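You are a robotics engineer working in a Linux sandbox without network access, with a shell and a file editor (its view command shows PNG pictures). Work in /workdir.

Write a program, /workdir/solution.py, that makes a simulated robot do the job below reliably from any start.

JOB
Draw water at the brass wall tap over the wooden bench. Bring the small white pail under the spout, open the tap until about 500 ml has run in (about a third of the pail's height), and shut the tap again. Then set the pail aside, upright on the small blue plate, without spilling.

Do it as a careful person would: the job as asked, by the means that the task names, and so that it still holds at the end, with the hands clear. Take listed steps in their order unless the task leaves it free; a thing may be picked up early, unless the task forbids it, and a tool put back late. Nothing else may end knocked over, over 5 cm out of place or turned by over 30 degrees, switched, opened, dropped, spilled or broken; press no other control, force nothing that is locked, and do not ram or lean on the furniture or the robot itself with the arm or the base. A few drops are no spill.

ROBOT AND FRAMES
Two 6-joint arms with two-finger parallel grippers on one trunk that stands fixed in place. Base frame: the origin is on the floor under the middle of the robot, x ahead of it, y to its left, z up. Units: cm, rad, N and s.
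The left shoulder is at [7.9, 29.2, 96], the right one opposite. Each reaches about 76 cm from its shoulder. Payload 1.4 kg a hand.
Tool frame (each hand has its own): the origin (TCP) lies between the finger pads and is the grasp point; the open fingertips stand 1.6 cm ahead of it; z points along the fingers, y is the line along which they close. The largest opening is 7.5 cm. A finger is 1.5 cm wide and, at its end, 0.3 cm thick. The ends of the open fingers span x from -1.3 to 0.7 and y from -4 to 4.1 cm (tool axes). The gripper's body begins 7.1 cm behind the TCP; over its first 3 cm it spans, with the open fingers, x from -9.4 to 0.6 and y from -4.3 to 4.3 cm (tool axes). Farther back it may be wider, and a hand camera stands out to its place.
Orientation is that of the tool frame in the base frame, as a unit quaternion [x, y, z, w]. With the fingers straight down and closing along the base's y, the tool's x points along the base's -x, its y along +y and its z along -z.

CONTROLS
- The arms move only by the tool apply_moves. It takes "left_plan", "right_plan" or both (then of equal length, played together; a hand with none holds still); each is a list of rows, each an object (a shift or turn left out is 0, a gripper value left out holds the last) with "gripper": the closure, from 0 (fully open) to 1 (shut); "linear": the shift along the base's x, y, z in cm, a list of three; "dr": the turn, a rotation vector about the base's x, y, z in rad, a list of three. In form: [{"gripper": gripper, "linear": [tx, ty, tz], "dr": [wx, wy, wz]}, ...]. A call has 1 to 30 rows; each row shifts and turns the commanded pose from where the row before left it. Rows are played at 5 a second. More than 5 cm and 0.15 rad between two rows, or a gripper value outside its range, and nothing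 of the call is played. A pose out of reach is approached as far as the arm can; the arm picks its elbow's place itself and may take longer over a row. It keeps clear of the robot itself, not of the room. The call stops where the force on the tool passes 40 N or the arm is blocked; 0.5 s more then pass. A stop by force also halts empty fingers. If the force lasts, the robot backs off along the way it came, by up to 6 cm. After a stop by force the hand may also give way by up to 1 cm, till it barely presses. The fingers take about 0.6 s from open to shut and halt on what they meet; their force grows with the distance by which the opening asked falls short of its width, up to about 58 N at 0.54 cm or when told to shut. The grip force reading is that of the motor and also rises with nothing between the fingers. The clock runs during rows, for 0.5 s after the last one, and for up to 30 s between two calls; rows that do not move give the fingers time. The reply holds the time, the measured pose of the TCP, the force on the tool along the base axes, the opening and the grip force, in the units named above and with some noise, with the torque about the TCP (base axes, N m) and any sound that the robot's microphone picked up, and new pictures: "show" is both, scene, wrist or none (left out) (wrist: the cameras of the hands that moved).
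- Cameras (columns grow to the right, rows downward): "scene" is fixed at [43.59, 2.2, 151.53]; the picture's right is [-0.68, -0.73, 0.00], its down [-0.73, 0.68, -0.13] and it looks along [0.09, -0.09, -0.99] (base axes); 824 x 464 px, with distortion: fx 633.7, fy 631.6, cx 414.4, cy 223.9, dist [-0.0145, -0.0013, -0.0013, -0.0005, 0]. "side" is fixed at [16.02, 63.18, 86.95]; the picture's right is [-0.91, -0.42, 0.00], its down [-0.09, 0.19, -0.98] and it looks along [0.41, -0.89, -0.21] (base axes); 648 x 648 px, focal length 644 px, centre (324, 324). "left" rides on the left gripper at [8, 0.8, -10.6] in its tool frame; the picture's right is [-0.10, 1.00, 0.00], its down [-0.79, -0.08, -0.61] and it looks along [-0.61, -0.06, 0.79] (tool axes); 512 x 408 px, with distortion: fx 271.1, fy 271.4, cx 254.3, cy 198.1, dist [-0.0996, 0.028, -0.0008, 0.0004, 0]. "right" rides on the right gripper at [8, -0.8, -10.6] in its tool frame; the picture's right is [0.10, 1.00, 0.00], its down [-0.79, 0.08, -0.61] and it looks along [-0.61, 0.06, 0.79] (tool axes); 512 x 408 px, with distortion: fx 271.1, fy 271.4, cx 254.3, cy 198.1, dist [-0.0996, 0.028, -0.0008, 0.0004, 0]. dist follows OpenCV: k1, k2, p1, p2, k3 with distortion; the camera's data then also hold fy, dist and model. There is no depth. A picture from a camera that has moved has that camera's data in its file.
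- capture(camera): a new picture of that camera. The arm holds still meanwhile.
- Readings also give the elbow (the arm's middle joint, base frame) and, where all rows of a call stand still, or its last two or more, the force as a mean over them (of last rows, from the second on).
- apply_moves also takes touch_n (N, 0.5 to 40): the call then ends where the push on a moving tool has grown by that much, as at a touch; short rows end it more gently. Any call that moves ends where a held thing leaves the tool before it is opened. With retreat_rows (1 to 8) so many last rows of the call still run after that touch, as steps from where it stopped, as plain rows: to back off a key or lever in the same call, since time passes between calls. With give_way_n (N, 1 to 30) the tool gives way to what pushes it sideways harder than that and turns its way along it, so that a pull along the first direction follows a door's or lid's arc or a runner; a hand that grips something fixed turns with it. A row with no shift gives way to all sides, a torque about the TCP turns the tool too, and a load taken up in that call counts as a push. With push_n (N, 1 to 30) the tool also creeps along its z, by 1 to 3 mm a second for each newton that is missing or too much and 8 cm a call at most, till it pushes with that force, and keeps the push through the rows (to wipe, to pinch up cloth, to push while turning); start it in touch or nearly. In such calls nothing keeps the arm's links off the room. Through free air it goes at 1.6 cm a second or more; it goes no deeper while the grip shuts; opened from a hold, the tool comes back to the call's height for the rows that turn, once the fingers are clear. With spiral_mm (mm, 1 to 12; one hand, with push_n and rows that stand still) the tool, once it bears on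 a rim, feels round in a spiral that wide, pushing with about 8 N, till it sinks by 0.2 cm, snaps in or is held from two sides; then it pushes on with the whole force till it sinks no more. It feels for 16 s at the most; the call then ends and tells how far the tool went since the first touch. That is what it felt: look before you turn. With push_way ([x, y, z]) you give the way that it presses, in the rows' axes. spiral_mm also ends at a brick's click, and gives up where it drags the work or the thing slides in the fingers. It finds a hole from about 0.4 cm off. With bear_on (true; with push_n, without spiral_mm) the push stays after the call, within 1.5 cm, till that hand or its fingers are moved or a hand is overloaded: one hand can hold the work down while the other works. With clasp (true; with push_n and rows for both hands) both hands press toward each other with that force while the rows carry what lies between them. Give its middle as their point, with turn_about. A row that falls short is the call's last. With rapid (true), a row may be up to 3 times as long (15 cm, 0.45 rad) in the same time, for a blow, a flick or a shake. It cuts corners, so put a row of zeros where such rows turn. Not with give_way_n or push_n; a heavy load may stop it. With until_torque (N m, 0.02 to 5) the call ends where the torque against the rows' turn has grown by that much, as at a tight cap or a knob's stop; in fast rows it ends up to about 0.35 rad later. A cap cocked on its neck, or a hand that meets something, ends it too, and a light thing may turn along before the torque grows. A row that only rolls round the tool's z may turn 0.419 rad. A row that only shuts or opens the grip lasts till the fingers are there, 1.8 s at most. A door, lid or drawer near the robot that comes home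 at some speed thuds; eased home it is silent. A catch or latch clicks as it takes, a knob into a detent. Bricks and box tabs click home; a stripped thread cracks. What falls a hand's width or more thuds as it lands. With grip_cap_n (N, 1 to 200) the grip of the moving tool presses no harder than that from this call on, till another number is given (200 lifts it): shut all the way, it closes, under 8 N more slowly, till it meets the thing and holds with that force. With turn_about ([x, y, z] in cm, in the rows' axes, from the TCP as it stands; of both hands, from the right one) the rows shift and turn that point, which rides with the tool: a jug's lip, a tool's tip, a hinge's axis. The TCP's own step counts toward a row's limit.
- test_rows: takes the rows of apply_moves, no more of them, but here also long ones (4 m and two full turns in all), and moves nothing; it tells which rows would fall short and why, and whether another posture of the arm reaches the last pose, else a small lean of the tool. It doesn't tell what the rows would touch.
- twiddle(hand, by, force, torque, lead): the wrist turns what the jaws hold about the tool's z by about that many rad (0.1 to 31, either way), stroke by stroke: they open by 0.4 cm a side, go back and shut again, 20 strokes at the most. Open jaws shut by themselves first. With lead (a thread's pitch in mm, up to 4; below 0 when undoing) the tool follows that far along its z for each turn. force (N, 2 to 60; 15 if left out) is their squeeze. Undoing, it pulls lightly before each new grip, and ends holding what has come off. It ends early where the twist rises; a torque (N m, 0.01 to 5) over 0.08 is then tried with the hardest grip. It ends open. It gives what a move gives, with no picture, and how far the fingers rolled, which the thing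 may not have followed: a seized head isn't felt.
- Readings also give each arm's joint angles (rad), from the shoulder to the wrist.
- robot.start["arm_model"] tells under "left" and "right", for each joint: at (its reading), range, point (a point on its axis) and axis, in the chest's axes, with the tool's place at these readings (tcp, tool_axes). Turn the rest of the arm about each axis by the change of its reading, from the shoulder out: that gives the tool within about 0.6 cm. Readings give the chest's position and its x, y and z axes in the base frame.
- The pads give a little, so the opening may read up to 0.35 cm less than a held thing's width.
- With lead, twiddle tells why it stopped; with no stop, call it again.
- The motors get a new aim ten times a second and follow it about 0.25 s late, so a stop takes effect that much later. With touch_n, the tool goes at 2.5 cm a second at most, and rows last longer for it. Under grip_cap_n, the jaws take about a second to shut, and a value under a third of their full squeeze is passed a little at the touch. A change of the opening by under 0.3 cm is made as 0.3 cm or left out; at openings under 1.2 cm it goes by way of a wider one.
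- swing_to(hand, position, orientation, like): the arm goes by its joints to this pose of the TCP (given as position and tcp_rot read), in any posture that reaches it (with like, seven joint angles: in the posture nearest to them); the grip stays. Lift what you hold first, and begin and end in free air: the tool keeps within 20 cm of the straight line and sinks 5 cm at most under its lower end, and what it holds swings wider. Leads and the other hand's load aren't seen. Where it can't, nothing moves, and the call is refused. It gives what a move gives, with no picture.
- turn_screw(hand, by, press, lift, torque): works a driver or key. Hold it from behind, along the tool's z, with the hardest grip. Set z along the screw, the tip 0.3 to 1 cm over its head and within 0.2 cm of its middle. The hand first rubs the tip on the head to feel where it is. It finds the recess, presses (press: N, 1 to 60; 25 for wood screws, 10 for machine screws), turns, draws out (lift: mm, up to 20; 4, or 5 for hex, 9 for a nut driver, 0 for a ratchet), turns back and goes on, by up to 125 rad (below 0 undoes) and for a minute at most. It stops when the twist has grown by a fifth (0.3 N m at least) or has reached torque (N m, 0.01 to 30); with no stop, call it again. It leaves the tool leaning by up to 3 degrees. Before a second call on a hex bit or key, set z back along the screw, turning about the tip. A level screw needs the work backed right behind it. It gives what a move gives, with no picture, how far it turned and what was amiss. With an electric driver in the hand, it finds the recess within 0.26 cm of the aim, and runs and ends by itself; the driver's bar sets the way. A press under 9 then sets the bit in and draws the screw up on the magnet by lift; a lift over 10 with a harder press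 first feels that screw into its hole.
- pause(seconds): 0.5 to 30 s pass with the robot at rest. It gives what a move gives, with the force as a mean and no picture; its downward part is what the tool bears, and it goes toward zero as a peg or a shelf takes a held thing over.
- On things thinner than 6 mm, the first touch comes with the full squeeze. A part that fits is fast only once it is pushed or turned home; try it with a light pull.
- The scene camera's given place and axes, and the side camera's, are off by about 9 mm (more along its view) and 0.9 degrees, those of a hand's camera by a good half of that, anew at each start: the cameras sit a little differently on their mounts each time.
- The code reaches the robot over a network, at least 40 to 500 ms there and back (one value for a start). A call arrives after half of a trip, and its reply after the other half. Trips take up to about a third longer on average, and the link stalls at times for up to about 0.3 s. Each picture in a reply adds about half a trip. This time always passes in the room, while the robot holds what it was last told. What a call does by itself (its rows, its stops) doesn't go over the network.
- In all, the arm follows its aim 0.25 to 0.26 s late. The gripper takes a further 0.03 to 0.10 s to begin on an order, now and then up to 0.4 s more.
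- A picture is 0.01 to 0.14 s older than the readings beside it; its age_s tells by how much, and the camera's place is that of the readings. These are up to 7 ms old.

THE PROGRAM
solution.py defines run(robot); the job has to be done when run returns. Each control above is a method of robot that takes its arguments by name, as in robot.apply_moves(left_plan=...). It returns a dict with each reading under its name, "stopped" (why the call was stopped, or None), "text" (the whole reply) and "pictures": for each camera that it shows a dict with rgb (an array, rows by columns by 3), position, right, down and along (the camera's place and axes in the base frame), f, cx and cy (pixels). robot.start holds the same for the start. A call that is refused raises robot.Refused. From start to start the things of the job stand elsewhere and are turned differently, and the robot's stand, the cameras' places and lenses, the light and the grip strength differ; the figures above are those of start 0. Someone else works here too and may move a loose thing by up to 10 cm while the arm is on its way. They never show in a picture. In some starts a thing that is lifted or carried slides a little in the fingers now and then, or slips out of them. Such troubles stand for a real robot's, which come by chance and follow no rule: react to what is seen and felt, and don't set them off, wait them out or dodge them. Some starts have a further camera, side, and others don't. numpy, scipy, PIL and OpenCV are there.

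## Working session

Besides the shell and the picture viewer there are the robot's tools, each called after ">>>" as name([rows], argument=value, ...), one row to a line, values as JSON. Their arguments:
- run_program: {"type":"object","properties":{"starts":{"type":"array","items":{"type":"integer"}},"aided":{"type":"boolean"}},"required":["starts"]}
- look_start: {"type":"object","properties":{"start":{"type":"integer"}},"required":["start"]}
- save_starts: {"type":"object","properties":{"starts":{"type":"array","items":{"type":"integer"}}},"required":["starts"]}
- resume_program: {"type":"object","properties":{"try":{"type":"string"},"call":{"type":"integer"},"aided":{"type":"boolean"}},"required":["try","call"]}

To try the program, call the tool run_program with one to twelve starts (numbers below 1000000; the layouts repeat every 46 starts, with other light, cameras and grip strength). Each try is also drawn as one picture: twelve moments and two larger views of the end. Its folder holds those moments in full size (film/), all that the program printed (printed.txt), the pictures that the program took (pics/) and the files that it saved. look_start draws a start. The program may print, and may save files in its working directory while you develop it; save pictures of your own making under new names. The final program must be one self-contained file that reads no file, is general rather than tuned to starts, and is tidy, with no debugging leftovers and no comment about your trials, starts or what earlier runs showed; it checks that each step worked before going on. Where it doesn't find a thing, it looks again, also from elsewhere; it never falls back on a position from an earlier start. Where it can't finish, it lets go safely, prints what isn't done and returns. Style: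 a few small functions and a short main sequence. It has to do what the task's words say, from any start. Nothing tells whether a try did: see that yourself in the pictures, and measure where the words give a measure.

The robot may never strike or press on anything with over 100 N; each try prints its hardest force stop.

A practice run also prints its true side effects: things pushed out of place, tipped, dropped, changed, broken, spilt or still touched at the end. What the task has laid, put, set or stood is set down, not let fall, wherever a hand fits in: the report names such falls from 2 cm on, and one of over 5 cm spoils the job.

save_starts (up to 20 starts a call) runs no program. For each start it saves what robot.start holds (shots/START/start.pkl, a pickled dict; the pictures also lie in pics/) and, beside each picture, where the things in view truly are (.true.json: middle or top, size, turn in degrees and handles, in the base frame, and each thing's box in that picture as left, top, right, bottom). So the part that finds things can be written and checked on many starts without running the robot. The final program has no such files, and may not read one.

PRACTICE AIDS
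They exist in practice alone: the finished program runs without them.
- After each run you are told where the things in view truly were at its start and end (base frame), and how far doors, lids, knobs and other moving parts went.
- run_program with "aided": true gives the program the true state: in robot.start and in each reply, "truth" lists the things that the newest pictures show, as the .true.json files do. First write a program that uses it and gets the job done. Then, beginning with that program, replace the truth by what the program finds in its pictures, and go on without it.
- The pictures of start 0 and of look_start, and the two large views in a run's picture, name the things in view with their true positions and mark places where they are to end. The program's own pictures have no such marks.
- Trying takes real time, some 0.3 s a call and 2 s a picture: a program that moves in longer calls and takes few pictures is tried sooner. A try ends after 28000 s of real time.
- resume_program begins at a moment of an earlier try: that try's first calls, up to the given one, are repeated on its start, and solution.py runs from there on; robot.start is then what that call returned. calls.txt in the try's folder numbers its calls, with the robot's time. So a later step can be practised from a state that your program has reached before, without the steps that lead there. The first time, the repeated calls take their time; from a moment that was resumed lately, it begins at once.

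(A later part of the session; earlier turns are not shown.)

View /workdir/runs/051_start5029/film.png

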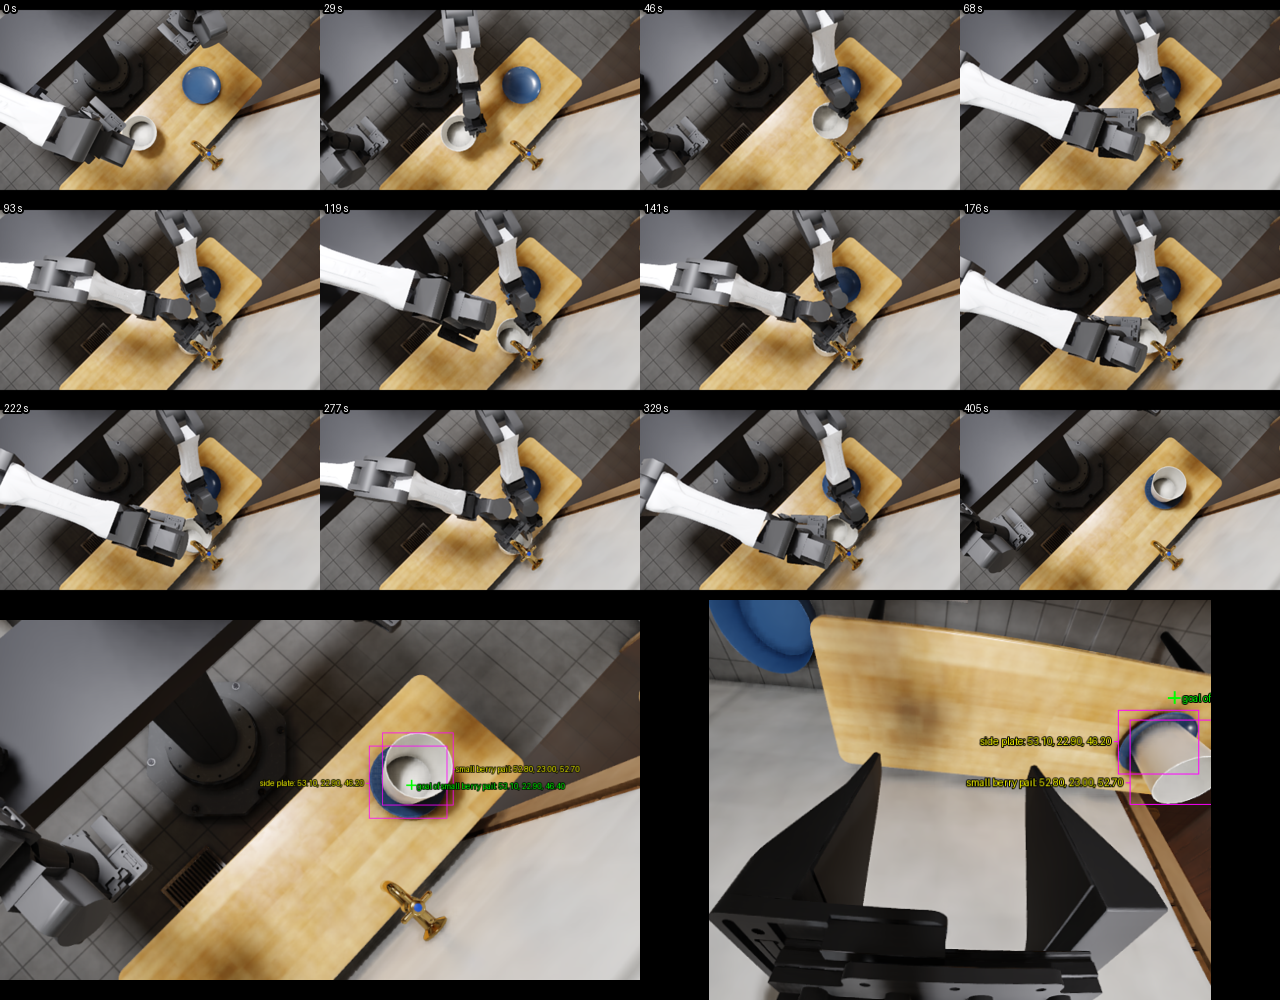

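```bash
cd /workdir; ls runs/051_start5029 runs/051_start5029/pics | head -80; cut -c1-220 runs/051_start5029/calls.txt | sed -n 45,135p; cat sh.sh; cat dbg.py
```

```text
runs/051_start5029:
calls.txt
film
film.png
pics
printed.txt
solution.py

runs/051_start5029/pics:
000_left.json
000_left.png
000_right.json
000_right.png
000_scene.json
000_scene.png
000_side.json
000_side.png
003_right.json
003_right.png
008_left.json
008_left.png
011_left.json
011_left.png
036_right.json
036_right.png
041_right.json
041_right.png
047_right.json
047_right.png
049_right.json
049_right.png
052_right.json
052_right.png
054_right.json
054_right.png
058_right.json
058_right.png
063_right.json
063_right.png
067_right.json
067_right.png
070_right.json
070_right.png
084_right.json
084_right.png
087_right.json
087_right.png
089_right.json
089_right.png
092_right.json
092_right.png
099_right.json
099_right.png
103_right.json
103_right.png
106_right.json
106_right.png
119_right.json
119_right.png
122_right.json
122_right.png
124_right.json
124_right.png
127_right.json
127_right.png
135_right.json
135_right.png
139_right.json
139_right.png
143_right.json
143_right.png
146_right.json
146_right.png
165_right.json
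165_right.png
175_right.json
175_right.png
178_right.json
178_right.png
179_right.json
45 74.9 s apply_moves
46 75.7 s apply_moves
47 78.0 s apply_moves
48 80.0 s apply_moves
49 81.2 s apply_moves
50 82.0 s apply_moves
51 83.5 s apply_moves
52 87.1 s apply_moves
53 87.9 s apply_moves
54 89.4 s apply_moves
55 90.4 s apply_moves
56 91.2 s apply_moves
57 93.0 s apply_moves
58 94.2 s apply_moves
59 95.2 s apply_moves
60 97.9 s apply_moves
61 100.5 s apply_moves
62 101.7 s apply_moves
63 102.9 s apply_moves
64 105.1 s apply_moves
65 106.1 s apply_moves
66 109.3 s apply_moves
67 110.1 s apply_moves
68 112.2 s apply_moves
69 113.0 s apply_moves
70 115.3 s apply_moves
71 116.1 s apply_moves
72 119.0 s apply_moves
73 119.8 s apply_moves
74 121.5 s apply_moves
75 122.9 s apply_moves
76 124.1 s apply_moves
77 125.5 s apply_moves
78 127.3 s apply_moves
79 128.1 s apply_moves
80 129.7 s apply_moves
81 133.1 s apply_moves
82 133.9 s apply_moves
83 135.5 s apply_moves
84 136.7 s apply_moves
85 137.5 s apply_moves
86 139.2 s apply_moves
87 140.7 s apply_moves
88 141.8 s apply_moves
89 144.7 s apply_moves
90 147.3 s apply_moves
91 148.5 s apply_moves
92 149.5 s apply_moves
93 151.7 s apply_moves
94 152.7 s apply_moves
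95 155.9 s apply_moves
96 156.7 s apply_moves
97 158.6 s apply_moves
98 159.4 s apply_moves
99 161.7 s apply_moves
100 162.4 s apply_moves
101 165.3 s apply_moves
102 166.2 s apply_moves
103 167.8 s apply_moves
104 169.2 s apply_moves
105 171.2 s apply_moves
106 172.6 s apply_moves
107 174.0 s apply_moves
108 176.0 s apply_moves
109 176.8 s apply_moves
110 178.7 s apply_moves
111 180.3 s apply_moves
112 181.5 s apply_moves
113 182.3 s apply_moves
114 183.8 s apply_moves
115 187.2 s apply_moves
116 188.0 s apply_moves
117 189.6 s apply_moves
118 190.6 s apply_moves
119 191.4 s apply_moves
120 193.2 s apply_moves
121 194.4 s apply_moves
122 195.6 s apply_moves
123 197.8 s apply_moves
124 199.6 s pause
125 201.3 s pause
126 203.1 s pause
127 204.9 s pause
128 206.7 s pause
129 208.0 s pause
130 210.6 s apply_moves
131 211.8 s apply_moves
132 213.0 s apply_moves
133 215.2 s apply_moves
134 216.2 s apply_moves
135 219.6 s apply_moves
#!/bin/bash
# sh.sh run from to : compact log lines for calls in a range
awk -v a=$2 -v b=$3 '{n=($1=="LOOK"||$1=="TEXT"||$1=="HEAD")?$2:$1; if(n+0>0)c=n+0; if(c>=a&&c<=b)print}' runs/$1/log.txt | grep -v " watch<\| rest<\|stops so far" | sed -E 's/ +/ /g; s/\[ /[/g; s/ \]/]/g; s/ tips None//; s/anchor \[[^]]*\] //' | cut -c1-${4:-200}


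# ---- debugging appendix
import pickle, sys, traceback
np.set_printoptions(precision=2, suppress=True, linewidth=200)
TR = {}; LOG = []; N = [0, 0]
def _caller():
    return '<'.join(f.name for f in traceback.extract_stack()[::-1][2:7] if f.name not in ('_go','_follow','_look','_play','_run','<module>','run','see','go','nudge','bring','_bring','<lambda>'))
_note0 = Job.note
def _note(self, reply):
    N[0] += 1
    ex = [l for l in reply['text'].split('\n') if not l.startswith(('left_', 'right_', 'chest', 'clock', 'stops so far')) and 'joints allow' not in l]
    if ex or reply['stopped']: print('    TEXT', N[0], reply['stopped'], str(ex)[:330])
    if reply.get('pictures'): TR.update({t['name']: t for t in reply.get('truth') or []}); self.fresh = [t['name'] for t in reply.get('truth') or []]
    if reply.get('pictures') and self.right.width < 2 and self.right.load is None and 'tap head' in self.fresh: print('    HEAD', N[0], reply['clock'], TR['tap head']['now'])
    if reply.get('pictures'): N[1] += 1
    return _note0(self, reply)
Job.note = _note
_follow0 = Hand.follow
def _follow(self, poses, *a, **k):
    st = _follow0(self, poses, *a, **k); R = self.read(); s = self.side; r = self.job.readings
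    print(' %3d %s t%.1f' % (N[0], s[0], r['clock']), _caller()[:22], 'to', poses[-1][:3, 3], 'err', R[:3, 3] - poses[-1][:3, 3], turn_of(R @ inv(poses[-1])).round(1), 'F', r[s + '_ft_force'], 'w', self.width, 'el', r[s + '_joint angles'][3], 'ht %.0f/%.0f' % (bearing(R[:2, 2]), np.degrees(np.arccos(-R[2, 2]))), 'lag', change(R, self.command).round(1), 'slack %.1f' % norm(self.slack[:3]) if self.slack.any() else '')
    return st
Hand.follow = _follow
_bring0 = Hand.bring
def _bring(self, *a):
    ok = _bring0(self, *a)
    if not ok: print('LEVEL held up', N[0], _caller()[:20])
    return ok
Hand.bring = _bring
_grip0 = Hand.grip
def _grip(self, w, *a):
    _grip0(self, w, *a); print(' %3d %s grip' % (N[0], self.side[0]), w, '->', self.width, self.job.readings[self.side + '_finger_force'])
Hand.grip = _grip
SH = {}; TIP = [None]
_fit0 = fit
def fit(view, camera, things, *a):
    out = _fit0(view, camera, things, *a); SH[things[-1].name] = round(out[1], 2); return out
_tips0 = find_fingertips
def find_fingertips(*a):
    TIP[0] = _tips0(*a); return TIP[0]
_gauge0 = gauge; JOB = [None]
def gauge(view, pail):
    g = _gauge0(view, pail); j = JOB[0]
    print('LEVEL %.1f s, timed %.0f, gauge %.0f lean %.1f off %.1f' % (j.seconds, j.volume, g, pail.lean, apart(pail.at, j.plate.at))); return g
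_look0 = Job.look
def _look(self, hand, *a):
    prior = dict(fix=hand.fix.copy(), things=[(t.state.copy(), t.doubt.copy()) for t in (self.tap, self.plate, self.pail)], side=hand.side, names=[t.name for t in a[0]], sway=(a[1:] or [2.5])[0])
    SH.clear(); TIP[0] = None; JOB[0] = self
    v = _look0(self, hand, *a)
    prior.update(n=N[0], k=N[1], read=hand.read(), width=hand.width, who=_caller(), clock=self.readings['clock'], truth={k: TR[k] for k in self.fresh}, post=[t.state.copy() for t in (self.tap, self.plate, self.pail)], camera=v.camera, tips=np.median(hand.tips or [np.zeros(3)], axis=0))
    LOG.append(prior)
    T = hand.read() @ hand.fix
    print('LOOK %d %s t%.1f' % (N[0], hand.side, self.readings['clock']), _caller()[:30], {k: float(x) for k, x in SH.items()}, 'fix', T[:3, 3] - hand.read()[:3, 3], turn_of(T @ inv(hand.read())), 'tips', TIP[0])
    off = np.array(TR['tap head']['centre'][:2] + [0]) - [*self.tap.at[:2], 0] if 'tap head' in TR else np.zeros(3)
    o = '        '
    if self.tap in v.seen: o += 'head %.1f (true %s) anchor %s ' % (self.tap.state[5], TR.get('tap head', {}).get('now'), off[:2])
    if self.plate in v.seen: o += 'plate %s true %s ' % ((self.plate.at + off)[:2], TR.get('side plate', {}).get('centre'))
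    if self.pail in v.seen:
        P = frame(self.pail.at, self.pail.state[3:]); t = TR.get('small berry pail', {})
        o += 'pail %s lean %.1f true %s %s' % (P[:3, 3] - 7 * P[:3, 2] + off, np.degrees(np.arccos(P[2, 2])), t.get('centre'), t.get('tilt'))
    print(o)
    if 'check_shut' in _caller()[:12]: print('LEVEL head %.1f' % self.tap.state[5])
    return v
Job.look = _look
_run = run
def run(robot):
    TR.clear(); LOG.clear(); N[:] = [0, 0]
    TR.update({t['name']: t for t in robot.start.get('truth') or []})
    import contextlib, time; t0 = time.time(); c0 = time.process_time()
    with open('log.txt', 'w') as f, contextlib.redirect_stdout(f):
        try: _run(robot)
        except Exception: traceback.print_exc(file=sys.stdout)
    print(''.join(l for l in open('log.txt') if l.startswith(('Setback', 'Trace', '  File', 'LEVEL', 'About', 'The water')) or 'Error' in l)[-1100:])
    import resource; print('real %.0f s, cpu %.0f s, %d MB' % (time.time() - t0, time.process_time() - c0, resource.getrusage(0).ru_maxrss / 1024))
    pickle.dump(LOG, open('log.pkl', 'wb'))
```

```bash
cd /workdir; cat p1.py p2.py dbg.py > solution.py; cat mont.py; cat rv.py
```

```text
import cv2,numpy as np,sys
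def mont(files,out,cols=4,w=412):
    ims=[]
    for f in files:
        im=cv2.imread(f) if isinstance(f,str) else f
        if im is None: im=np.zeros((10,10,3),np.uint8)
        h=int(im.shape[0]*w/im.shape[1]); im=cv2.resize(im,(w,h),interpolation=cv2.INTER_AREA if w<im.shape[1] else cv2.INTER_CUBIC)
        if isinstance(f,str): cv2.putText(im,f[-34:],(3,12),0,0.4,(0,255,0),1)
        ims.append(im)
    H=max(i.shape[0] for i in ims)
    ims=[np.pad(i,((0,H-i.shape[0]),(0,0),(0,0))) for i in ims]
    while len(ims)%cols: ims.append(ims[0]*0)
    cv2.imwrite(out,np.vstack([np.hstack(ims[i:i+cols]) for i in range(0,len(ims),cols)]))
if __name__=='__main__':
    mont(sys.argv[4:],sys.argv[1],int(sys.argv[2]),int(sys.argv[3]))
"""python3 rv.py run [call numbers]: redo the vision of a run's looks and draw it"""
import sys,glob,pickle,time,importlib; from vt import *
def looks(run):
    d='runs/'+run; L=pickle.load(open(d+'/log.pkl','rb'))
    fs=sorted(f for f in glob.glob(d+'/pics/*.png') if not f.split('/')[-1].startswith('000'))
    for l in L:
        l['file']=fs[l['k']-1]; yield l
def redo(l):
    p=pic(l['file']); C=l['read']@l['fix']@frame(-l.get('tips',np.zeros(3)))@inv(l['read'])@cam(p); v=View(p,C)
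    th=things((0,0),(0,0),(0,0,0))
    for t,(s,d) in zip(th,l['things']): t.state,t.doubt=s.copy(),d.copy()
    v.seen=recognise(v,[t for t in th if t.name in l.get('names',[t.name])],[1.]*3+[l.get('sway',2.5)]*3); v.things=th
    return p,v
if __name__=='__main__':
    ims=[]
    for l in looks(sys.argv[1]):
        if len(sys.argv)>2 and str(l['n']) not in sys.argv[2:]: continue
        p,v=redo(l); im=drawn(p,v,v.seen); print(l['n'],l['file'],l['who'],{k:float(x) for k,x in v.shares.items()})
        cv2.putText(im,f"{l['n']} {l['who'][:20]} "+' '.join('%.2f'%x for x in v.shares.values()),(3,400),0,.45,(0,255,0),1); ims.append(im)
    mont(ims,'v/a.png',3 if len(ims)<=12 else 4,512 if len(ims)<=12 else 400)
```

>>> run_program(starts=[5029], aided=true)

```text
start 5029: the program ran to its end; ended at 428 s after 272 calls; force stops 0; side effects: none; picture: runs/052_start5029/film.png
truly, at the start (base frame, cm): small berry pail middle [46.4, -11.5, 52.0], turned 22.0 degrees; side plate middle [50.6, 23.8, 46.2], turned 70.0 degrees; shower flow control middle [68.9, -22.5, 104.0], turned to 0.0 degrees (shut 0.0, open 90.0); tap head middle [69.1, 0.0, 73.5], turned to 0.0 degrees (shut 0.0, open 85.0)
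truly, at the end (base frame, cm): small berry pail middle [52.3, 22.8, 53.0], turned 52.0 degrees; side plate middle [52.0, 22.9, 46.2], turned 76.0 degrees; shower flow control middle [68.9, -22.5, 104.0], turned to 0.0 degrees (shut 0.0, open 90.0); shower heat control middle [68.9, -47.5, 104.0], turned to 0.0 degrees (shut 0.0, open 180.0)
truly, parts that move: shower flow control turns from 0 (shut) to 90 (open) degrees: 0 at the start, 0 to 0 on the way, 0 at the end; tap head turns from 0 (shut) to 85 (open) degrees: 0 at the start, 0 to 23.2 on the way, -0 at the end; shower heat control turns from 0 (shut) to 180 (open) degrees: 0 at the start, 0 to 0 on the way, 0 at the end
LEVEL head -0.6
LEVEL 1.9 s, timed 44, gauge 0 lean 13.3 off 24.1
LEVEL 1.9 s, timed 44, gauge 0 lean 15.4 off 22.3
LEVEL 1.9 s, timed 44, gauge 0 lean 7.1 off 25.0
The water line is unclear; going by the time that the tap ran.
LEVEL head 3.0
LEVEL 4.0 s, timed 93, gauge 0 lean 16.8 off 24.2
LEVEL 4.0 s, timed 93, gauge 0 lean 18.5 off 22.5
LEVEL 4.0 s, timed 93, gauge 0 lean 10.0 off 25.6
The water line is unclear; going by the time that the tap ran.
LEVEL head 5.7
LEVEL head 3.1
LEVEL 16.4 s, timed 380, gauge 0 lean 13.7 off 23.5
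LEVEL 16.4 s, timed 380, gauge 0 lean 18.4 off 22.0
LEVEL 16.4 s, timed 380, gauge 0 lean 11.7 off 24.9
The water line is unclear; going by the time that the tap ran.
LEVEL head 4.1
LEVEL head 4.7
LEVEL head 4.1
Setback: the tap did not shut.
LEVEL head 3.8
LEVEL 21.6 s, timed 501, gauge 0 lean 5.2 off 1.0
LEVEL 21.6 s, timed 501, gauge 0 lean 8.9 off 2.1
LEVEL 21.6 s, timed 501, gauge 0 lean 1.4 off 0.6
The water line is unclear; going by the time that the tap ran.
About 501 ml drawn; the tap is shut; the pail stands on the plate.

real 519 s, cpu 28 s, 159 MB
```

```bash
cd /workdir; cp final_v50.py solution.py; grep -n "grasp_tap\|work_tap" runs/052_start5029/log.txt | head -3; ./sh.sh 052_start5029 48 135 260
```

```text
65:  53 r t89.8 grasp_tap<work_tap<fil to [57.36 -0.8  77.92] err [ 0.05 -0.22 -0.11] [0.2 1.  0.1] F [0.0, -0.2, 0.1] w 4.5 el 1.707 ht -3/82 lag [-0.1  0.2 -0.3  0.  -0.3 -0.1] 
66:LOOK 54 right t90.6 grasp_tap<work_tap<fill<work {'tap': 0.86} fix [ 1.63  0.06 -3.57] [-8.97  7.9   0.8 ] tips None
68:  55 r t92.2 grasp_tap<work_tap<fil to [58.33  0.87 78.29] err [ 0.02 -0.14 -0.2 ] [-0.4 -0.5 -0.6] F [0.3, 0.3, -1.5] w 4.5 el 1.646 ht -1/80 lag [-0.1  0.3 -0.1  0.4  0.3  0.5] 
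LOOK 48 right t79.5 hold<carry<fill<work {'tap': 0.7, 'plate': 1.0, 'pail': 0.62} fix [-3.7 -0.25 -0.56] [-5.89 9.48 2.53]
 head -0.0 (true 0.0) plate [49.08 22.05] true [50.6, 23.8, 46.2] pail [61.31 1.68 53.71] lean 0.5 true [62.1, 2.9, 52.9] 4
 49 l t81.9 hold to [64.78 7.89 59.07] err [0.18 -0.15 0.06] [0.3 0.1 0.2] F [0.8, -1.9, 0.7] w 0.79 el 1.072 ht -14/61 lag [0.2 -0. 0. -0.7 -0.6 -0.1] 
 50 l t83.9 hold to [65.46 7.58 59.74] err [-0.23 0.11 -0.34] [0.3 0.7 0.] F [-7.9, 2.2, 6.6] w 0.79 el 1.094 ht -19/67 lag [0.4 -0.1 0.4 -1. -1.3 -0.2] 
LOOK 51 right t84.7 hold<fill<work {'tap': 0.73, 'plate': 1.0, 'pail': 0.62} fix [-3.82 -0.32 -0.5] [-5.91 9.46 2.54]
 head -0.0 (true 0.0) plate [48.97 22.01] true [50.6, 23.8, 46.2] pail [62.16 0.24 55.44] lean 11.4 true [63.4, 1.6, 54.1] 9
 52 r grip 4.5 -> 4.5 0.1
 53 r t89.8 grasp_tap<work_tap<fil to [57.36 -0.8 77.92] err [0.05 -0.22 -0.11] [0.2 1. 0.1] F [0.0, -0.2, 0.1] w 4.5 el 1.707 ht -3/82 lag [-0.1 0.2 -0.3 0. -0.3 -0.1] 
LOOK 54 right t90.6 grasp_tap<work_tap<fill<work {'tap': 0.86} fix [1.63 0.06 -3.57] [-8.97 7.9 0.8]
 head -0.0 (true 0.0) 
 55 r t92.2 grasp_tap<work_tap<fil to [58.33 0.87 78.29] err [0.02 -0.14 -0.2] [-0.4 -0.5 -0.6] F [0.3, 0.3, -1.5] w 4.5 el 1.646 ht -1/80 lag [-0.1 0.3 -0.1 0.4 0.3 0.5] 
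LOOK 56 right t93.0 grasp_tap<work_tap<fill<work {'tap': 0.79} fix [1.31 -0.15 -3.86] [-8.78 7.56 1.35]
 head -0.0 (true 0.0) 
 57 r t95.0 grasp_tap<work_tap<fil to [62.12 1.58 78.28] err [-0.1 0.45 0.71] [0.6 -0.7 0.1] F [-5.8, -3.3, 3.6] w 4.5 el 1.447 ht 1/80 lag [0. -0.3 -0.8 -0.3 0.8 0.2] 
 58 r t96.2 grasp_tap<work_tap<fil to [62.12 1.58 78.28] err [-0.01 -0.05 -0.21] [0. 0.4 0.] F [-3.7, -2.0, 2.8] w 4.5 el 1.443 ht 1/79 lag [0.1 -0.2 -0.6 -0.3 0.4 0.1] 
 59 r grip 0 -> 0.97 51.6
 TEXT 60 stopped in row 5 (right hand): the held thing left the tool; the commanded pose is now the measured one ['stopped in row 5 (right hand): the held thing left the tool; the commanded pose is now the measured one']
 60 r t99.3 work_tap<fill<work to [62.57 -0.13 78.16] err [-0.53 0.17 -1.84] [-1.3 1.4 -12.] F [-0.2, 0.4, 0.3] w 0.0 el 1.583 ht 21/77 lag [0. 0. 0. -0. 0. -0.] slack 0.5
 61 r t101.7 work_tap<fill<work to [62.22 3.22 78.16] err [0.07 -1.6 -0.09] [-2.1 0.3 -2.3] F [-7.5, -7.5, 4.7] w 0.0 el 1.316 ht -8/79 lag [-0.1 1.4 -0.4 1.8 0.1 2.3] 
 62 r t102.9 work_tap<fill<work to [62.19 1.79 78.16] err [-0.28 -0.28 -1.36] [-1.2 1. -0.3] F [4.6, 3.8, -3.6] w 0.0 el 1.407 ht -1/78 lag [0.3 0. 0.9 0.9 -0.6 0.2] 
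 63 r grip 4.5 -> 4.54 0.1
 64 r t106.3 let_go<work_tap<fill<w to [56.21 1.75 82.74] err [0.32 -0.27 -0.13] [-0.8 0.7 0.5] F [4.1, 2.6, -4.8] w 4.54 el 1.724 ht -1/78 lag [-0. 0.3 1.1 1.5 -1.2 -0.5] 
 65 r grip 7.5 -> 7.49 0.1
LOOK 67 right t111.3 check_shut<fill<work {'tap': 0.85, 'plate': 0.99, 'pail': 0.63} fix [-1.53 -0.12 -2.19] [-4.27 10.38 2.6]
 head -0.6 (true 0.1) plate [50.3 23.75] true [50.6, 23.8, 46.2] pail [63.31 2.22 53.48] lean 7.7 true [63.1, 1.9, 53.6] 8
LEVEL head -0.6
LOOK 69 right t114.0 measure<fill<work {'tap': 0.75, 'plate': 1.0, 'pail': 0.61} fix [-3.59 -0.14 -0.63] [-5.86 9.5 2.48]
 head -0.0 (true 0.1) plate [49.17 22.15] true [50.6, 23.8, 46.2] pail [61.73 -0.26 55.79] lean 13.3 true [63.1, 1.9, 53.6] 8
LEVEL 1.9 s, timed 44, gauge 0 lean 13.3 off 24.1
LOOK 71 right t117.0 measure<fill<work {'tap': 0.6, 'plate': 0.58, 'pail': 0.68} fix [-4.82 1.51 0.65] [-8.06 7.75 2.61]
 head -0.0 (true 0.1) plate [49.38 19.42] true [50.6, 23.8, 46.2] pail [62.35 -0.93 55.33] lean 15.4 true [63.1, 1.9, 53.6] 8
LEVEL 1.9 s, timed 44, gauge 0 lean 15.4 off 22.3
LOOK 73 right t120.7 measure<fill<work {'tap': 0.75, 'plate': 0.91, 'pail': 0.6} fix [0.16 -1.17 -3.13] [-2.81 10.87 2.33]
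 head -0.0 (true 0.1) plate [51.3 25.28] true [50.6, 23.8, 46.2] pail [63.84 2.67 53.34] lean 7.0 true [63.1, 1.9, 53.6] 8
LEVEL 1.9 s, timed 44, gauge 0 lean 7.1 off 25.0
The water line is unclear; going by the time that the tap ran.
 74 l t122.6 hold to [64.23 7.19 59.58] err [-0.45 0.36 -1.02] [0.9 1.2 -0.3] F [3.0, -0.5, -2.6] w 0.79 el 1.157 ht -19/68 lag [1.2 -0.7 1.9 -2.5 -3.8 0.1] 
 75 l t123.8 hold to [64.23 7.19 59.58] err [-0.37 0.16 -0.71] [0.4 0.5 0.1] F [2.2, -1.4, -4.0] w 0.79 el 1.162 ht -19/69 lag [1.6 -0.8 2.6 -2.9 -4.3 -0.] 
 76 l t125.0 hold to [64.23 7.19 59.58] err [-0.18 0.09 -0.29] [-0.1 0.2 0.3] F [3.4, -1.4, -6.3] w 0.79 el 1.164 ht -19/69 lag [1.7 -0.9 2.9 -2.8 -4.5 -0.3] 
 77 l t126.4 hold to [63.56 6.54 60.3] err [0.33 -0.13 0.17] [-0.2 -0.2 -0.1] F [5.6, -0.9, -7.3] w 0.79 el 1.201 ht -20/73 lag [1.4 -0.8 2.7 -2.6 -4.3 -0.1] 
LOOK 79 right t129.0 hold<fill<work {'tap': 0.83, 'plate': 0.92, 'pail': 0.64} fix [-3.39 0.07 -0.78] [-5.78 9.57 2.51]
 head -0.0 (true 0.1) plate [49.35 22.28] true [50.6, 23.8, 46.2] pail [61.74 -0.48 56.21] lean 17.0 true [62.6, 0.4, 55.3] 15
 80 l t130.8 hold to [64.63 7.08 59.73] err [0.48 -0.44 1.51] [-0.7 -1.7 0.2] F [-2.5, -0.4, 0.1] w 0.79 el 1.157 ht -20/73 lag [0.9 -0.3 1.2 -1.8 -2.6 -0.4] 
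 81 l t132.2 hold to [64.63 7.08 59.73] err [0.16 -0.06 0.47] [-0.1 -0.3 0.1] F [-5.6, 1.6, 5.0] w 0.79 el 1.145 ht -20/72 lag [0.8 -0.3 0.7 -1.7 -2.3 -0.4] 
 82 l t133.6 hold to [65.37 7.75 58.98] err [0.05 -0.03 -0.02] [-0.2 0.2 0.2] F [-4.4, 1.1, 4.0] w 0.79 el 1.061 ht -20/70 lag [0.7 -0.3 0.8 -1.5 -2.5 -0.5] 
LOOK 83 right t134.3 hold<fill<work {'tap': 0.82, 'plate': 0.99, 'pail': 0.67} fix [-3.5 -0.03 -0.68] [-5.78 9.53 2.53]
 head -0.0 (true 0.1) plate [49.23 22.24] true [50.6, 23.8, 46.2] pail [62.93 0.33 54.93] lean 14.8 true [63.9, 1.4, 53.8] 12
 84 r grip 4.5 -> 4.5 0.0
 85 r t139.6 grasp_tap<work_tap<fil to [57.04 -0.75 77.7] err [-0.08 -0.25 -0.1] [0. 1.1 0.6] F [-3.6, -3.8, 5.3] w 4.5 el 1.726 ht -2/82 lag [-0.1 0.1 -0.4 0.3 -0.2 -0.5] 
LOOK 86 right t140.4 grasp_tap<work_tap<fill<work {'tap': 0.9} fix [1.7 0.16 -3.64] [-9.05 7.8 0.62]
 head -0.0 (true 0.1) 
 87 r t142.1 grasp_tap<work_tap<fil to [58.25 0.76 78.34] err [-0.19 -0.05 -0.33] [-0.1 -0.4 -0.5] F [-4.0, -2.5, -1.2] w 4.5 el 1.662 ht -0/80 lag [0.1 0.2 -0.1 0.4 0.3 0.] 
LOOK 88 right t142.9 grasp_tap<work_tap<fill<work {'tap': 0.79} fix [1.17 0.05 -3.88] [-8.86 7.61 1.51]
 head -0.0 (true 0.1) 
 89 r t145.1 grasp_tap<work_tap<fil to [62.25 1.4 78.29] err [0.16 0.29 0.99] [1.1 -0.8 0.] F [-1.9, 0.4, 0.1] w 4.5 el 1.443 ht 1/80 lag [-0. -0.2 -1. -0.6 1. -0.3] 
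 90 r t146.3 grasp_tap<work_tap<fil to [62.25 1.4 78.29] err [-0. 0.01 -0.19] [0.2 0.3 -0.1] F [-3.7, -1.0, 2.4] w 4.5 el 1.442 ht 1/79 lag [-0. -0.2 -0.8 -0.8 0.6 -0.2] 
 91 r grip 0 -> 0.97 51.2
 TEXT 92 stopped in row 6 (right hand): the held thing left the tool; the commanded pose is now the measured one ['stopped in row 6 (right hand): the held thing left the tool; the commanded pose is now the measured one']
 92 r t149.6 work_tap<fill<work to [62.55 -0.23 78.09] err [0.02 0.08 -0.73] [-0.7 -0. -8.] F [-0.5, -0.2, 0.3] w 0.0 el 1.587 ht 25/79 lag [0. 0. 0. -0. 0. 0.] slack 0.6
 93 r t152.0 work_tap<fill<work to [62.3 3.18 78.09] err [0.14 -1.58 -0.07] [-2. 0.4 -3.1] F [-6.8, -6.1, 5.4] w 0.0 el 1.304 ht -8/79 lag [-0.1 1.3 -0.5 1.6 0.2 2.5] 
 94 r t153.3 work_tap<fill<work to [62.26 1.75 78.09] err [-0.4 -0.41 -1.84] [-1.6 1.5 -1.] F [3.1, 4.3, -2.0] w 0.0 el 1.396 ht -2/78 lag [0.4 0.1 1.3 1.1 -0.9 0.4] 
 95 r grip 4.5 -> 4.54 0.0
 96 r t156.5 let_go<work_tap<fill<w to [56.25 1.69 82.49] err [0.33 -0.21 0.04] [-0.5 0.5 0.2] F [4.9, 4.6, -3.6] w 4.54 el 1.716 ht -1/78 lag [0. 0.2 1. 1.4 -1.2 -0.2] 
 97 r grip 7.5 -> 7.49 0.0
LOOK 99 right t161.5 check_shut<fill<work {'tap': 0.88, 'plate': 0.96, 'pail': 0.62} fix [-1.45 -0.09 -2.3] [-4.25 10.41 2.56]
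 head 3.0 (true -0.0) plate [50.37 23.81] true [50.6, 23.8, 46.2] pail [63.49 1.22 54.09] lean 13.1 true [63.7, 1.6, 53.4] 11
LEVEL head 3.0
LOOK 101 right t164.2 measure<fill<work {'tap': 0.78, 'plate': 1.0, 'pail': 0.67} fix [-3.52 -0.13 -0.68] [-5.79 9.56 2.49]
 head -0.0 (true -0.0) plate [49.24 22.18] true [50.6, 23.8, 46.2] pail [62.17 -0.66 55.86] lean 16.8 true [63.6, 1.6, 53.4] 11
LEVEL 4.0 s, timed 93, gauge 0 lean 16.8 off 24.2
LOOK 103 right t167.3 measure<fill<work {'tap': 0.56, 'plate': 0.58, 'pail': 0.69} fix [-4.87 1.48 0.88] [-8.06 7.74 2.65]
 head 0.0 (true -0.0) plate [49.32 19.44] true [50.6, 23.8, 46.2] pail [62.83 -1.17 55.26] lean 18.4 true [63.6, 1.6, 53.4] 11
LEVEL 4.0 s, timed 93, gauge 0 lean 18.5 off 22.5
LOOK 105 right t170.9 measure<fill<work {'tap': 0.77, 'plate': 0.79, 'pail': 0.57} fix [0.01 -1.24 -2.97] [-2.73 10.94 2.37]
 head 0.0 (true -0.0) plate [51.13 25.69] true [50.6, 23.8, 46.2] pail [63.87 2.15 53.66] lean 10.0 true [63.6, 1.7, 53.4] 11
LEVEL 4.0 s, timed 93, gauge 0 lean 10.0 off 25.6
The water line is unclear; going by the time that the tap ran.
 106 r grip 4.5 -> 4.5 0.1
 107 r t175.6 grasp_tap<work_tap<fil to [53.77 2.61 77.42] err [-0.11 -0.05 0.81] [0.1 -0.2 0.] F [-2.3, -2.9, 3.5] w 4.5 el 1.733 ht -2/83 lag [-0. 0.2 -0.4 0. -0. -0.3] 
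 108 r t176.6 grasp_tap<work_tap<fil to [53.77 2.61 77.42] err [0.01 0.07 -0.04] [0.1 -0.3 0.] F [-2.8, -3.4, 3.8] w 4.5 el 1.71 ht -2/83 lag [-0. 0.1 -0.3 -0.1 0.3 -0.3] 
LOOK 109 right t177.4 grasp_tap<work_tap<fill<work {'tap': 0.85} fix [1.07 -0.69 -3.35] [-8.87 10.08 3.69] tips [0.78 -0.17 -1.01]
 head 0.0 (true -0.0) 
 110 r t179.0 grasp_tap<work_tap<fil to [58.84 1.76 78.15] err [-0.21 0.23 0.15] [-0.1 -0.2 0.] F [-5.3, -2.5, 4.5] w 4.5 el 1.562 ht -3/82 lag [0.2 -0.2 -0.5 0. 0.5 -0.3] 
LOOK 111 right t179.8 grasp_tap<work_tap<fill<work {'tap': 0.6} fix [0.93 -0.36 -3.72] [-8. 9.7 4.6] tips [0.72 -0.18 -0.91]
 head 0.0 (true -0.0) 
 112 r t181.5 grasp_tap<work_tap<fil to [62.5 1.83 78.13] err [0.14 0.09 0.21] [0.8 -0.6 -0.3] F [-5.8, -2.7, 3.8] w 4.5 el 1.368 ht -3/82 lag [0. -0.2 -0.7 -0.7 1.1 0.1] 
 113 r t182.7 grasp_tap<work_tap<fil to [62.5 1.83 78.13] err [0.14 0.11 0.02] [0.3 0. -0.1] F [0.7, 0.5, -1.9] w 4.5 el 1.365 ht -3/81 lag [-0.1 -0.3 -0.7 -1.1 1.1 0.1] 
 114 r grip 0 -> 1.01 51.2
 115 r t185.9 work_tap<fill<work to [62.95 -0.04 77.91] err [-0.06 0.61 0.37] [0.6 -1.3 0.2] F [0.1, 2.6, 0.1] w 1.12 el 1.567 ht 29/82 lag [0. -0.8 -0.9 -1.4 1.4 0.2] 
 122 r t198.7 work_tap<fill<work to [62.6 3.3 77.91] err [-0.27 -1.05 -0.44] [-2.7 1.6 -1.2] F [-10.3, -7.7, 5.6] w 1.01 el 1.223 ht -11/80 lag [0.3 0.9 -0.1 2.2 -1.1 1.6] 
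 123 r t199.8 work_tap<fill<work to [62.57 1.87 77.91] err [-0.17 -0.13 -0.23] [-1. -0.5 -1.] F [2.7, 4.6, -0.9] w 1.01 el 1.325 ht -6/81 lag [0.2 -0. -0.3 0.4 1. 1.3] 
 124 r grip 4.5 -> 4.5 0.0
 125 r t203.0 let_go<work_tap<fill<w to [56.82 2.2 83.41] err [-0.04 -0.56 -1.23] [-1.2 1.8 0.4] F [3.0, 1.6, -2.3] w 4.5 el 1.665 ht -5/79 lag [0.1 0.3 1.2 1.4 -1.4 -0.3] 
 126 r grip 7.5 -> 7.49 0.0
LOOK 128 right t208.2 check_shut<fill<work {'tap': 0.87, 'plate': 0.94, 'pail': 0.61} fix [-2.17 -0.73 -1.85] [-4.17 10.43 2.62]
 head 5.7 (true 1.7) plate [50.44 23.74] true [50.6, 23.8, 46.2] pail [63.42 1.26 53.85] lean 13.6 true [63.5, 1.8, 53.2] 11
LEVEL head 5.7
 129 r grip 4.5 -> 4.5 0.0
 130 r t212.9 grasp_tap<work_tap<che to [55.96 0.03 78.12] err [0.22 -0.2 -0.01] [0.2 0.8 0.3] F [-2.0, -1.8, 3.1] w 4.5 el 1.792 ht 4/82 lag [-0.1 0.2 -0.3 -0.3 -0.1 -0.2] 
LOOK 131 right t213.7 grasp_tap<work_tap<check_shut< {'tap': 0.87} fix [0.6 -0.13 -4.22] [-8.67 7.95 0.85] tips [0.78 -0.16 -0.94]
 head 5.7 (true 1.7) 
 132 r t215.1 grasp_tap<work_tap<che to [59.42 0.44 78.94] err [-0.06 0.27 0.33] [-0.4 -0.8 -0.2] F [-3.0, -1.2, 2.8] w 4.5 el 1.669 ht 5/81 lag [-0. -0.1 -0.7 0.1 0.8 0.] 
LOOK 133 right t215.9 grasp_tap<work_tap<check_shut< {'tap': 0.64} fix [0.3 0.09 -4.36] [-8.38 7.63 1.3] tips [0.82 -0.19 -0.99]
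 head 5.7 (true 1.7) 
 134 r t217.6 grasp_tap<work_tap<che to [63.19 1.04 78.77] err [-0.09 0.09 -0.12] [0. -0.2 -0.4] F [-8.1, -5.7, 4.2] w 4.5 el 1.459 ht 6/81 lag [0. -0.2 -0.6 -0.1 0.9 0.2] 
 135 r grip 0 -> 1.08 50.8
```

```bash
cd /workdir; grep -n "^LOOK" runs/052_start5029/log.txt | cut -c1-200 | awk '{print $2,$3,$4,$5}' | tr '\n' ';'; echo; python rv.py 052_start5029 54 56 88 109 111 128 | cut -c1-200; ls runs/052_start5029/pics | grep png | tail -5
```

```text
3 right t5.0 survey<locate<work;5 right t10.2 survey<locate<work;9 left t19.3 approach<take<fetch<work;11 left t22.7 approach<take<fetch<work;32 right t56.8 hold<carry<fill<work;35 right t61.5 hold<carry<fill<work;39 right t67.7 hold<carry<fill<work;41 right t70.3 hold<carry<fill<work;43 right t73.0 hold<carry<fill<work;45 right t75.8 hold<carry<fill<work;48 right t79.5 hold<carry<fill<work;51 right t84.7 hold<fill<work;54 right t90.6 grasp_tap<work_tap<fill<work;56 right t93.0 grasp_tap<work_tap<fill<work;67 right t111.3 check_shut<fill<work;69 right t114.0 measure<fill<work;71 right t117.0 measure<fill<work;73 right t120.7 measure<fill<work;79 right t129.0 hold<fill<work;83 right t134.3 hold<fill<work;86 right t140.4 grasp_tap<work_tap<fill<work;88 right t142.9 grasp_tap<work_tap<fill<work;99 right t161.5 check_shut<fill<work;101 right t164.2 measure<fill<work;103 right t167.3 measure<fill<work;105 right t170.9 measure<fill<work;109 right t177.4 grasp_tap<work_tap<fill<work;111 right t179.8 grasp_tap<work_tap<fill<work;128 right t208.2 check_shut<fill<work;131 right t213.7 grasp_tap<work_tap<check_shut<;133 right t215.9 grasp_tap<work_tap<check_shut<;143 right t230.8 check_shut<fill<work;145 right t233.7 measure<fill<work;147 right t236.7 measure<fill<work;149 right t240.3 measure<fill<work;152 right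 t245.8 grasp_tap<work_tap<fill<work;154 right t248.2 grasp_tap<work_tap<fill<work;167 right t269.9 check_shut<fill<work;170 right t275.4 grasp_tap<work_tap<check_shut<;172 right t277.6 grasp_tap<work_tap<check_shut<;183 right t293.7 check_shut<fill<work;186 right t299.2 grasp_tap<work_tap<check_shut<;188 right t301.4 grasp_tap<work_tap<check_shut<;198 right t316.3 check_shut<fill<work;201 right t321.9 grasp_tap<work_tap<check_shut<;203 right t324.0 grasp_tap<work_tap<check_shut<;213 right t338.6 check_shut<secure<work;221 right t350.1 hold<carry<serve<work;225 right t355.6 hold<carry<serve<work;228 right t359.5 hold<carry<serve<work;230 right t362.0 hold<carry<serve<work;233 right t365.7 hold<carry<serve<work;240 right t374.9 hold<carry<serve<work;243 right t378.6 hold<carry<serve<work;254 right t396.2 serve<work;259 right t402.9 hold<serve<work;266 right t415.4 measure<inspect<work;268 right t418.8 measure<inspect<work;270 right t422.8 measure<inspect<work;
54 runs/052_start5029/pics/068_right.png grasp_tap<work_tap<fill<work {'tap': 0.86}
56 runs/052_start5029/pics/070_right.png grasp_tap<work_tap<fill<work {'tap': 0.79}
88 runs/052_start5029/pics/110_right.png grasp_tap<work_tap<fill<work {'tap': 0.79}
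109 runs/052_start5029/pics/134_right.png grasp_tap<work_tap<fill<work {'tap': 0.85}
111 runs/052_start5029/pics/136_right.png grasp_tap<work_tap<fill<work {'tap': 0.6}
128 runs/052_start5029/pics/156_right.png check_shut<fill<work {'tap': 0.87, 'plate': 0.94, 'pail': 0.61}
294_right.png
299_right.png
306_right.png
309_right.png
311_right.png
```

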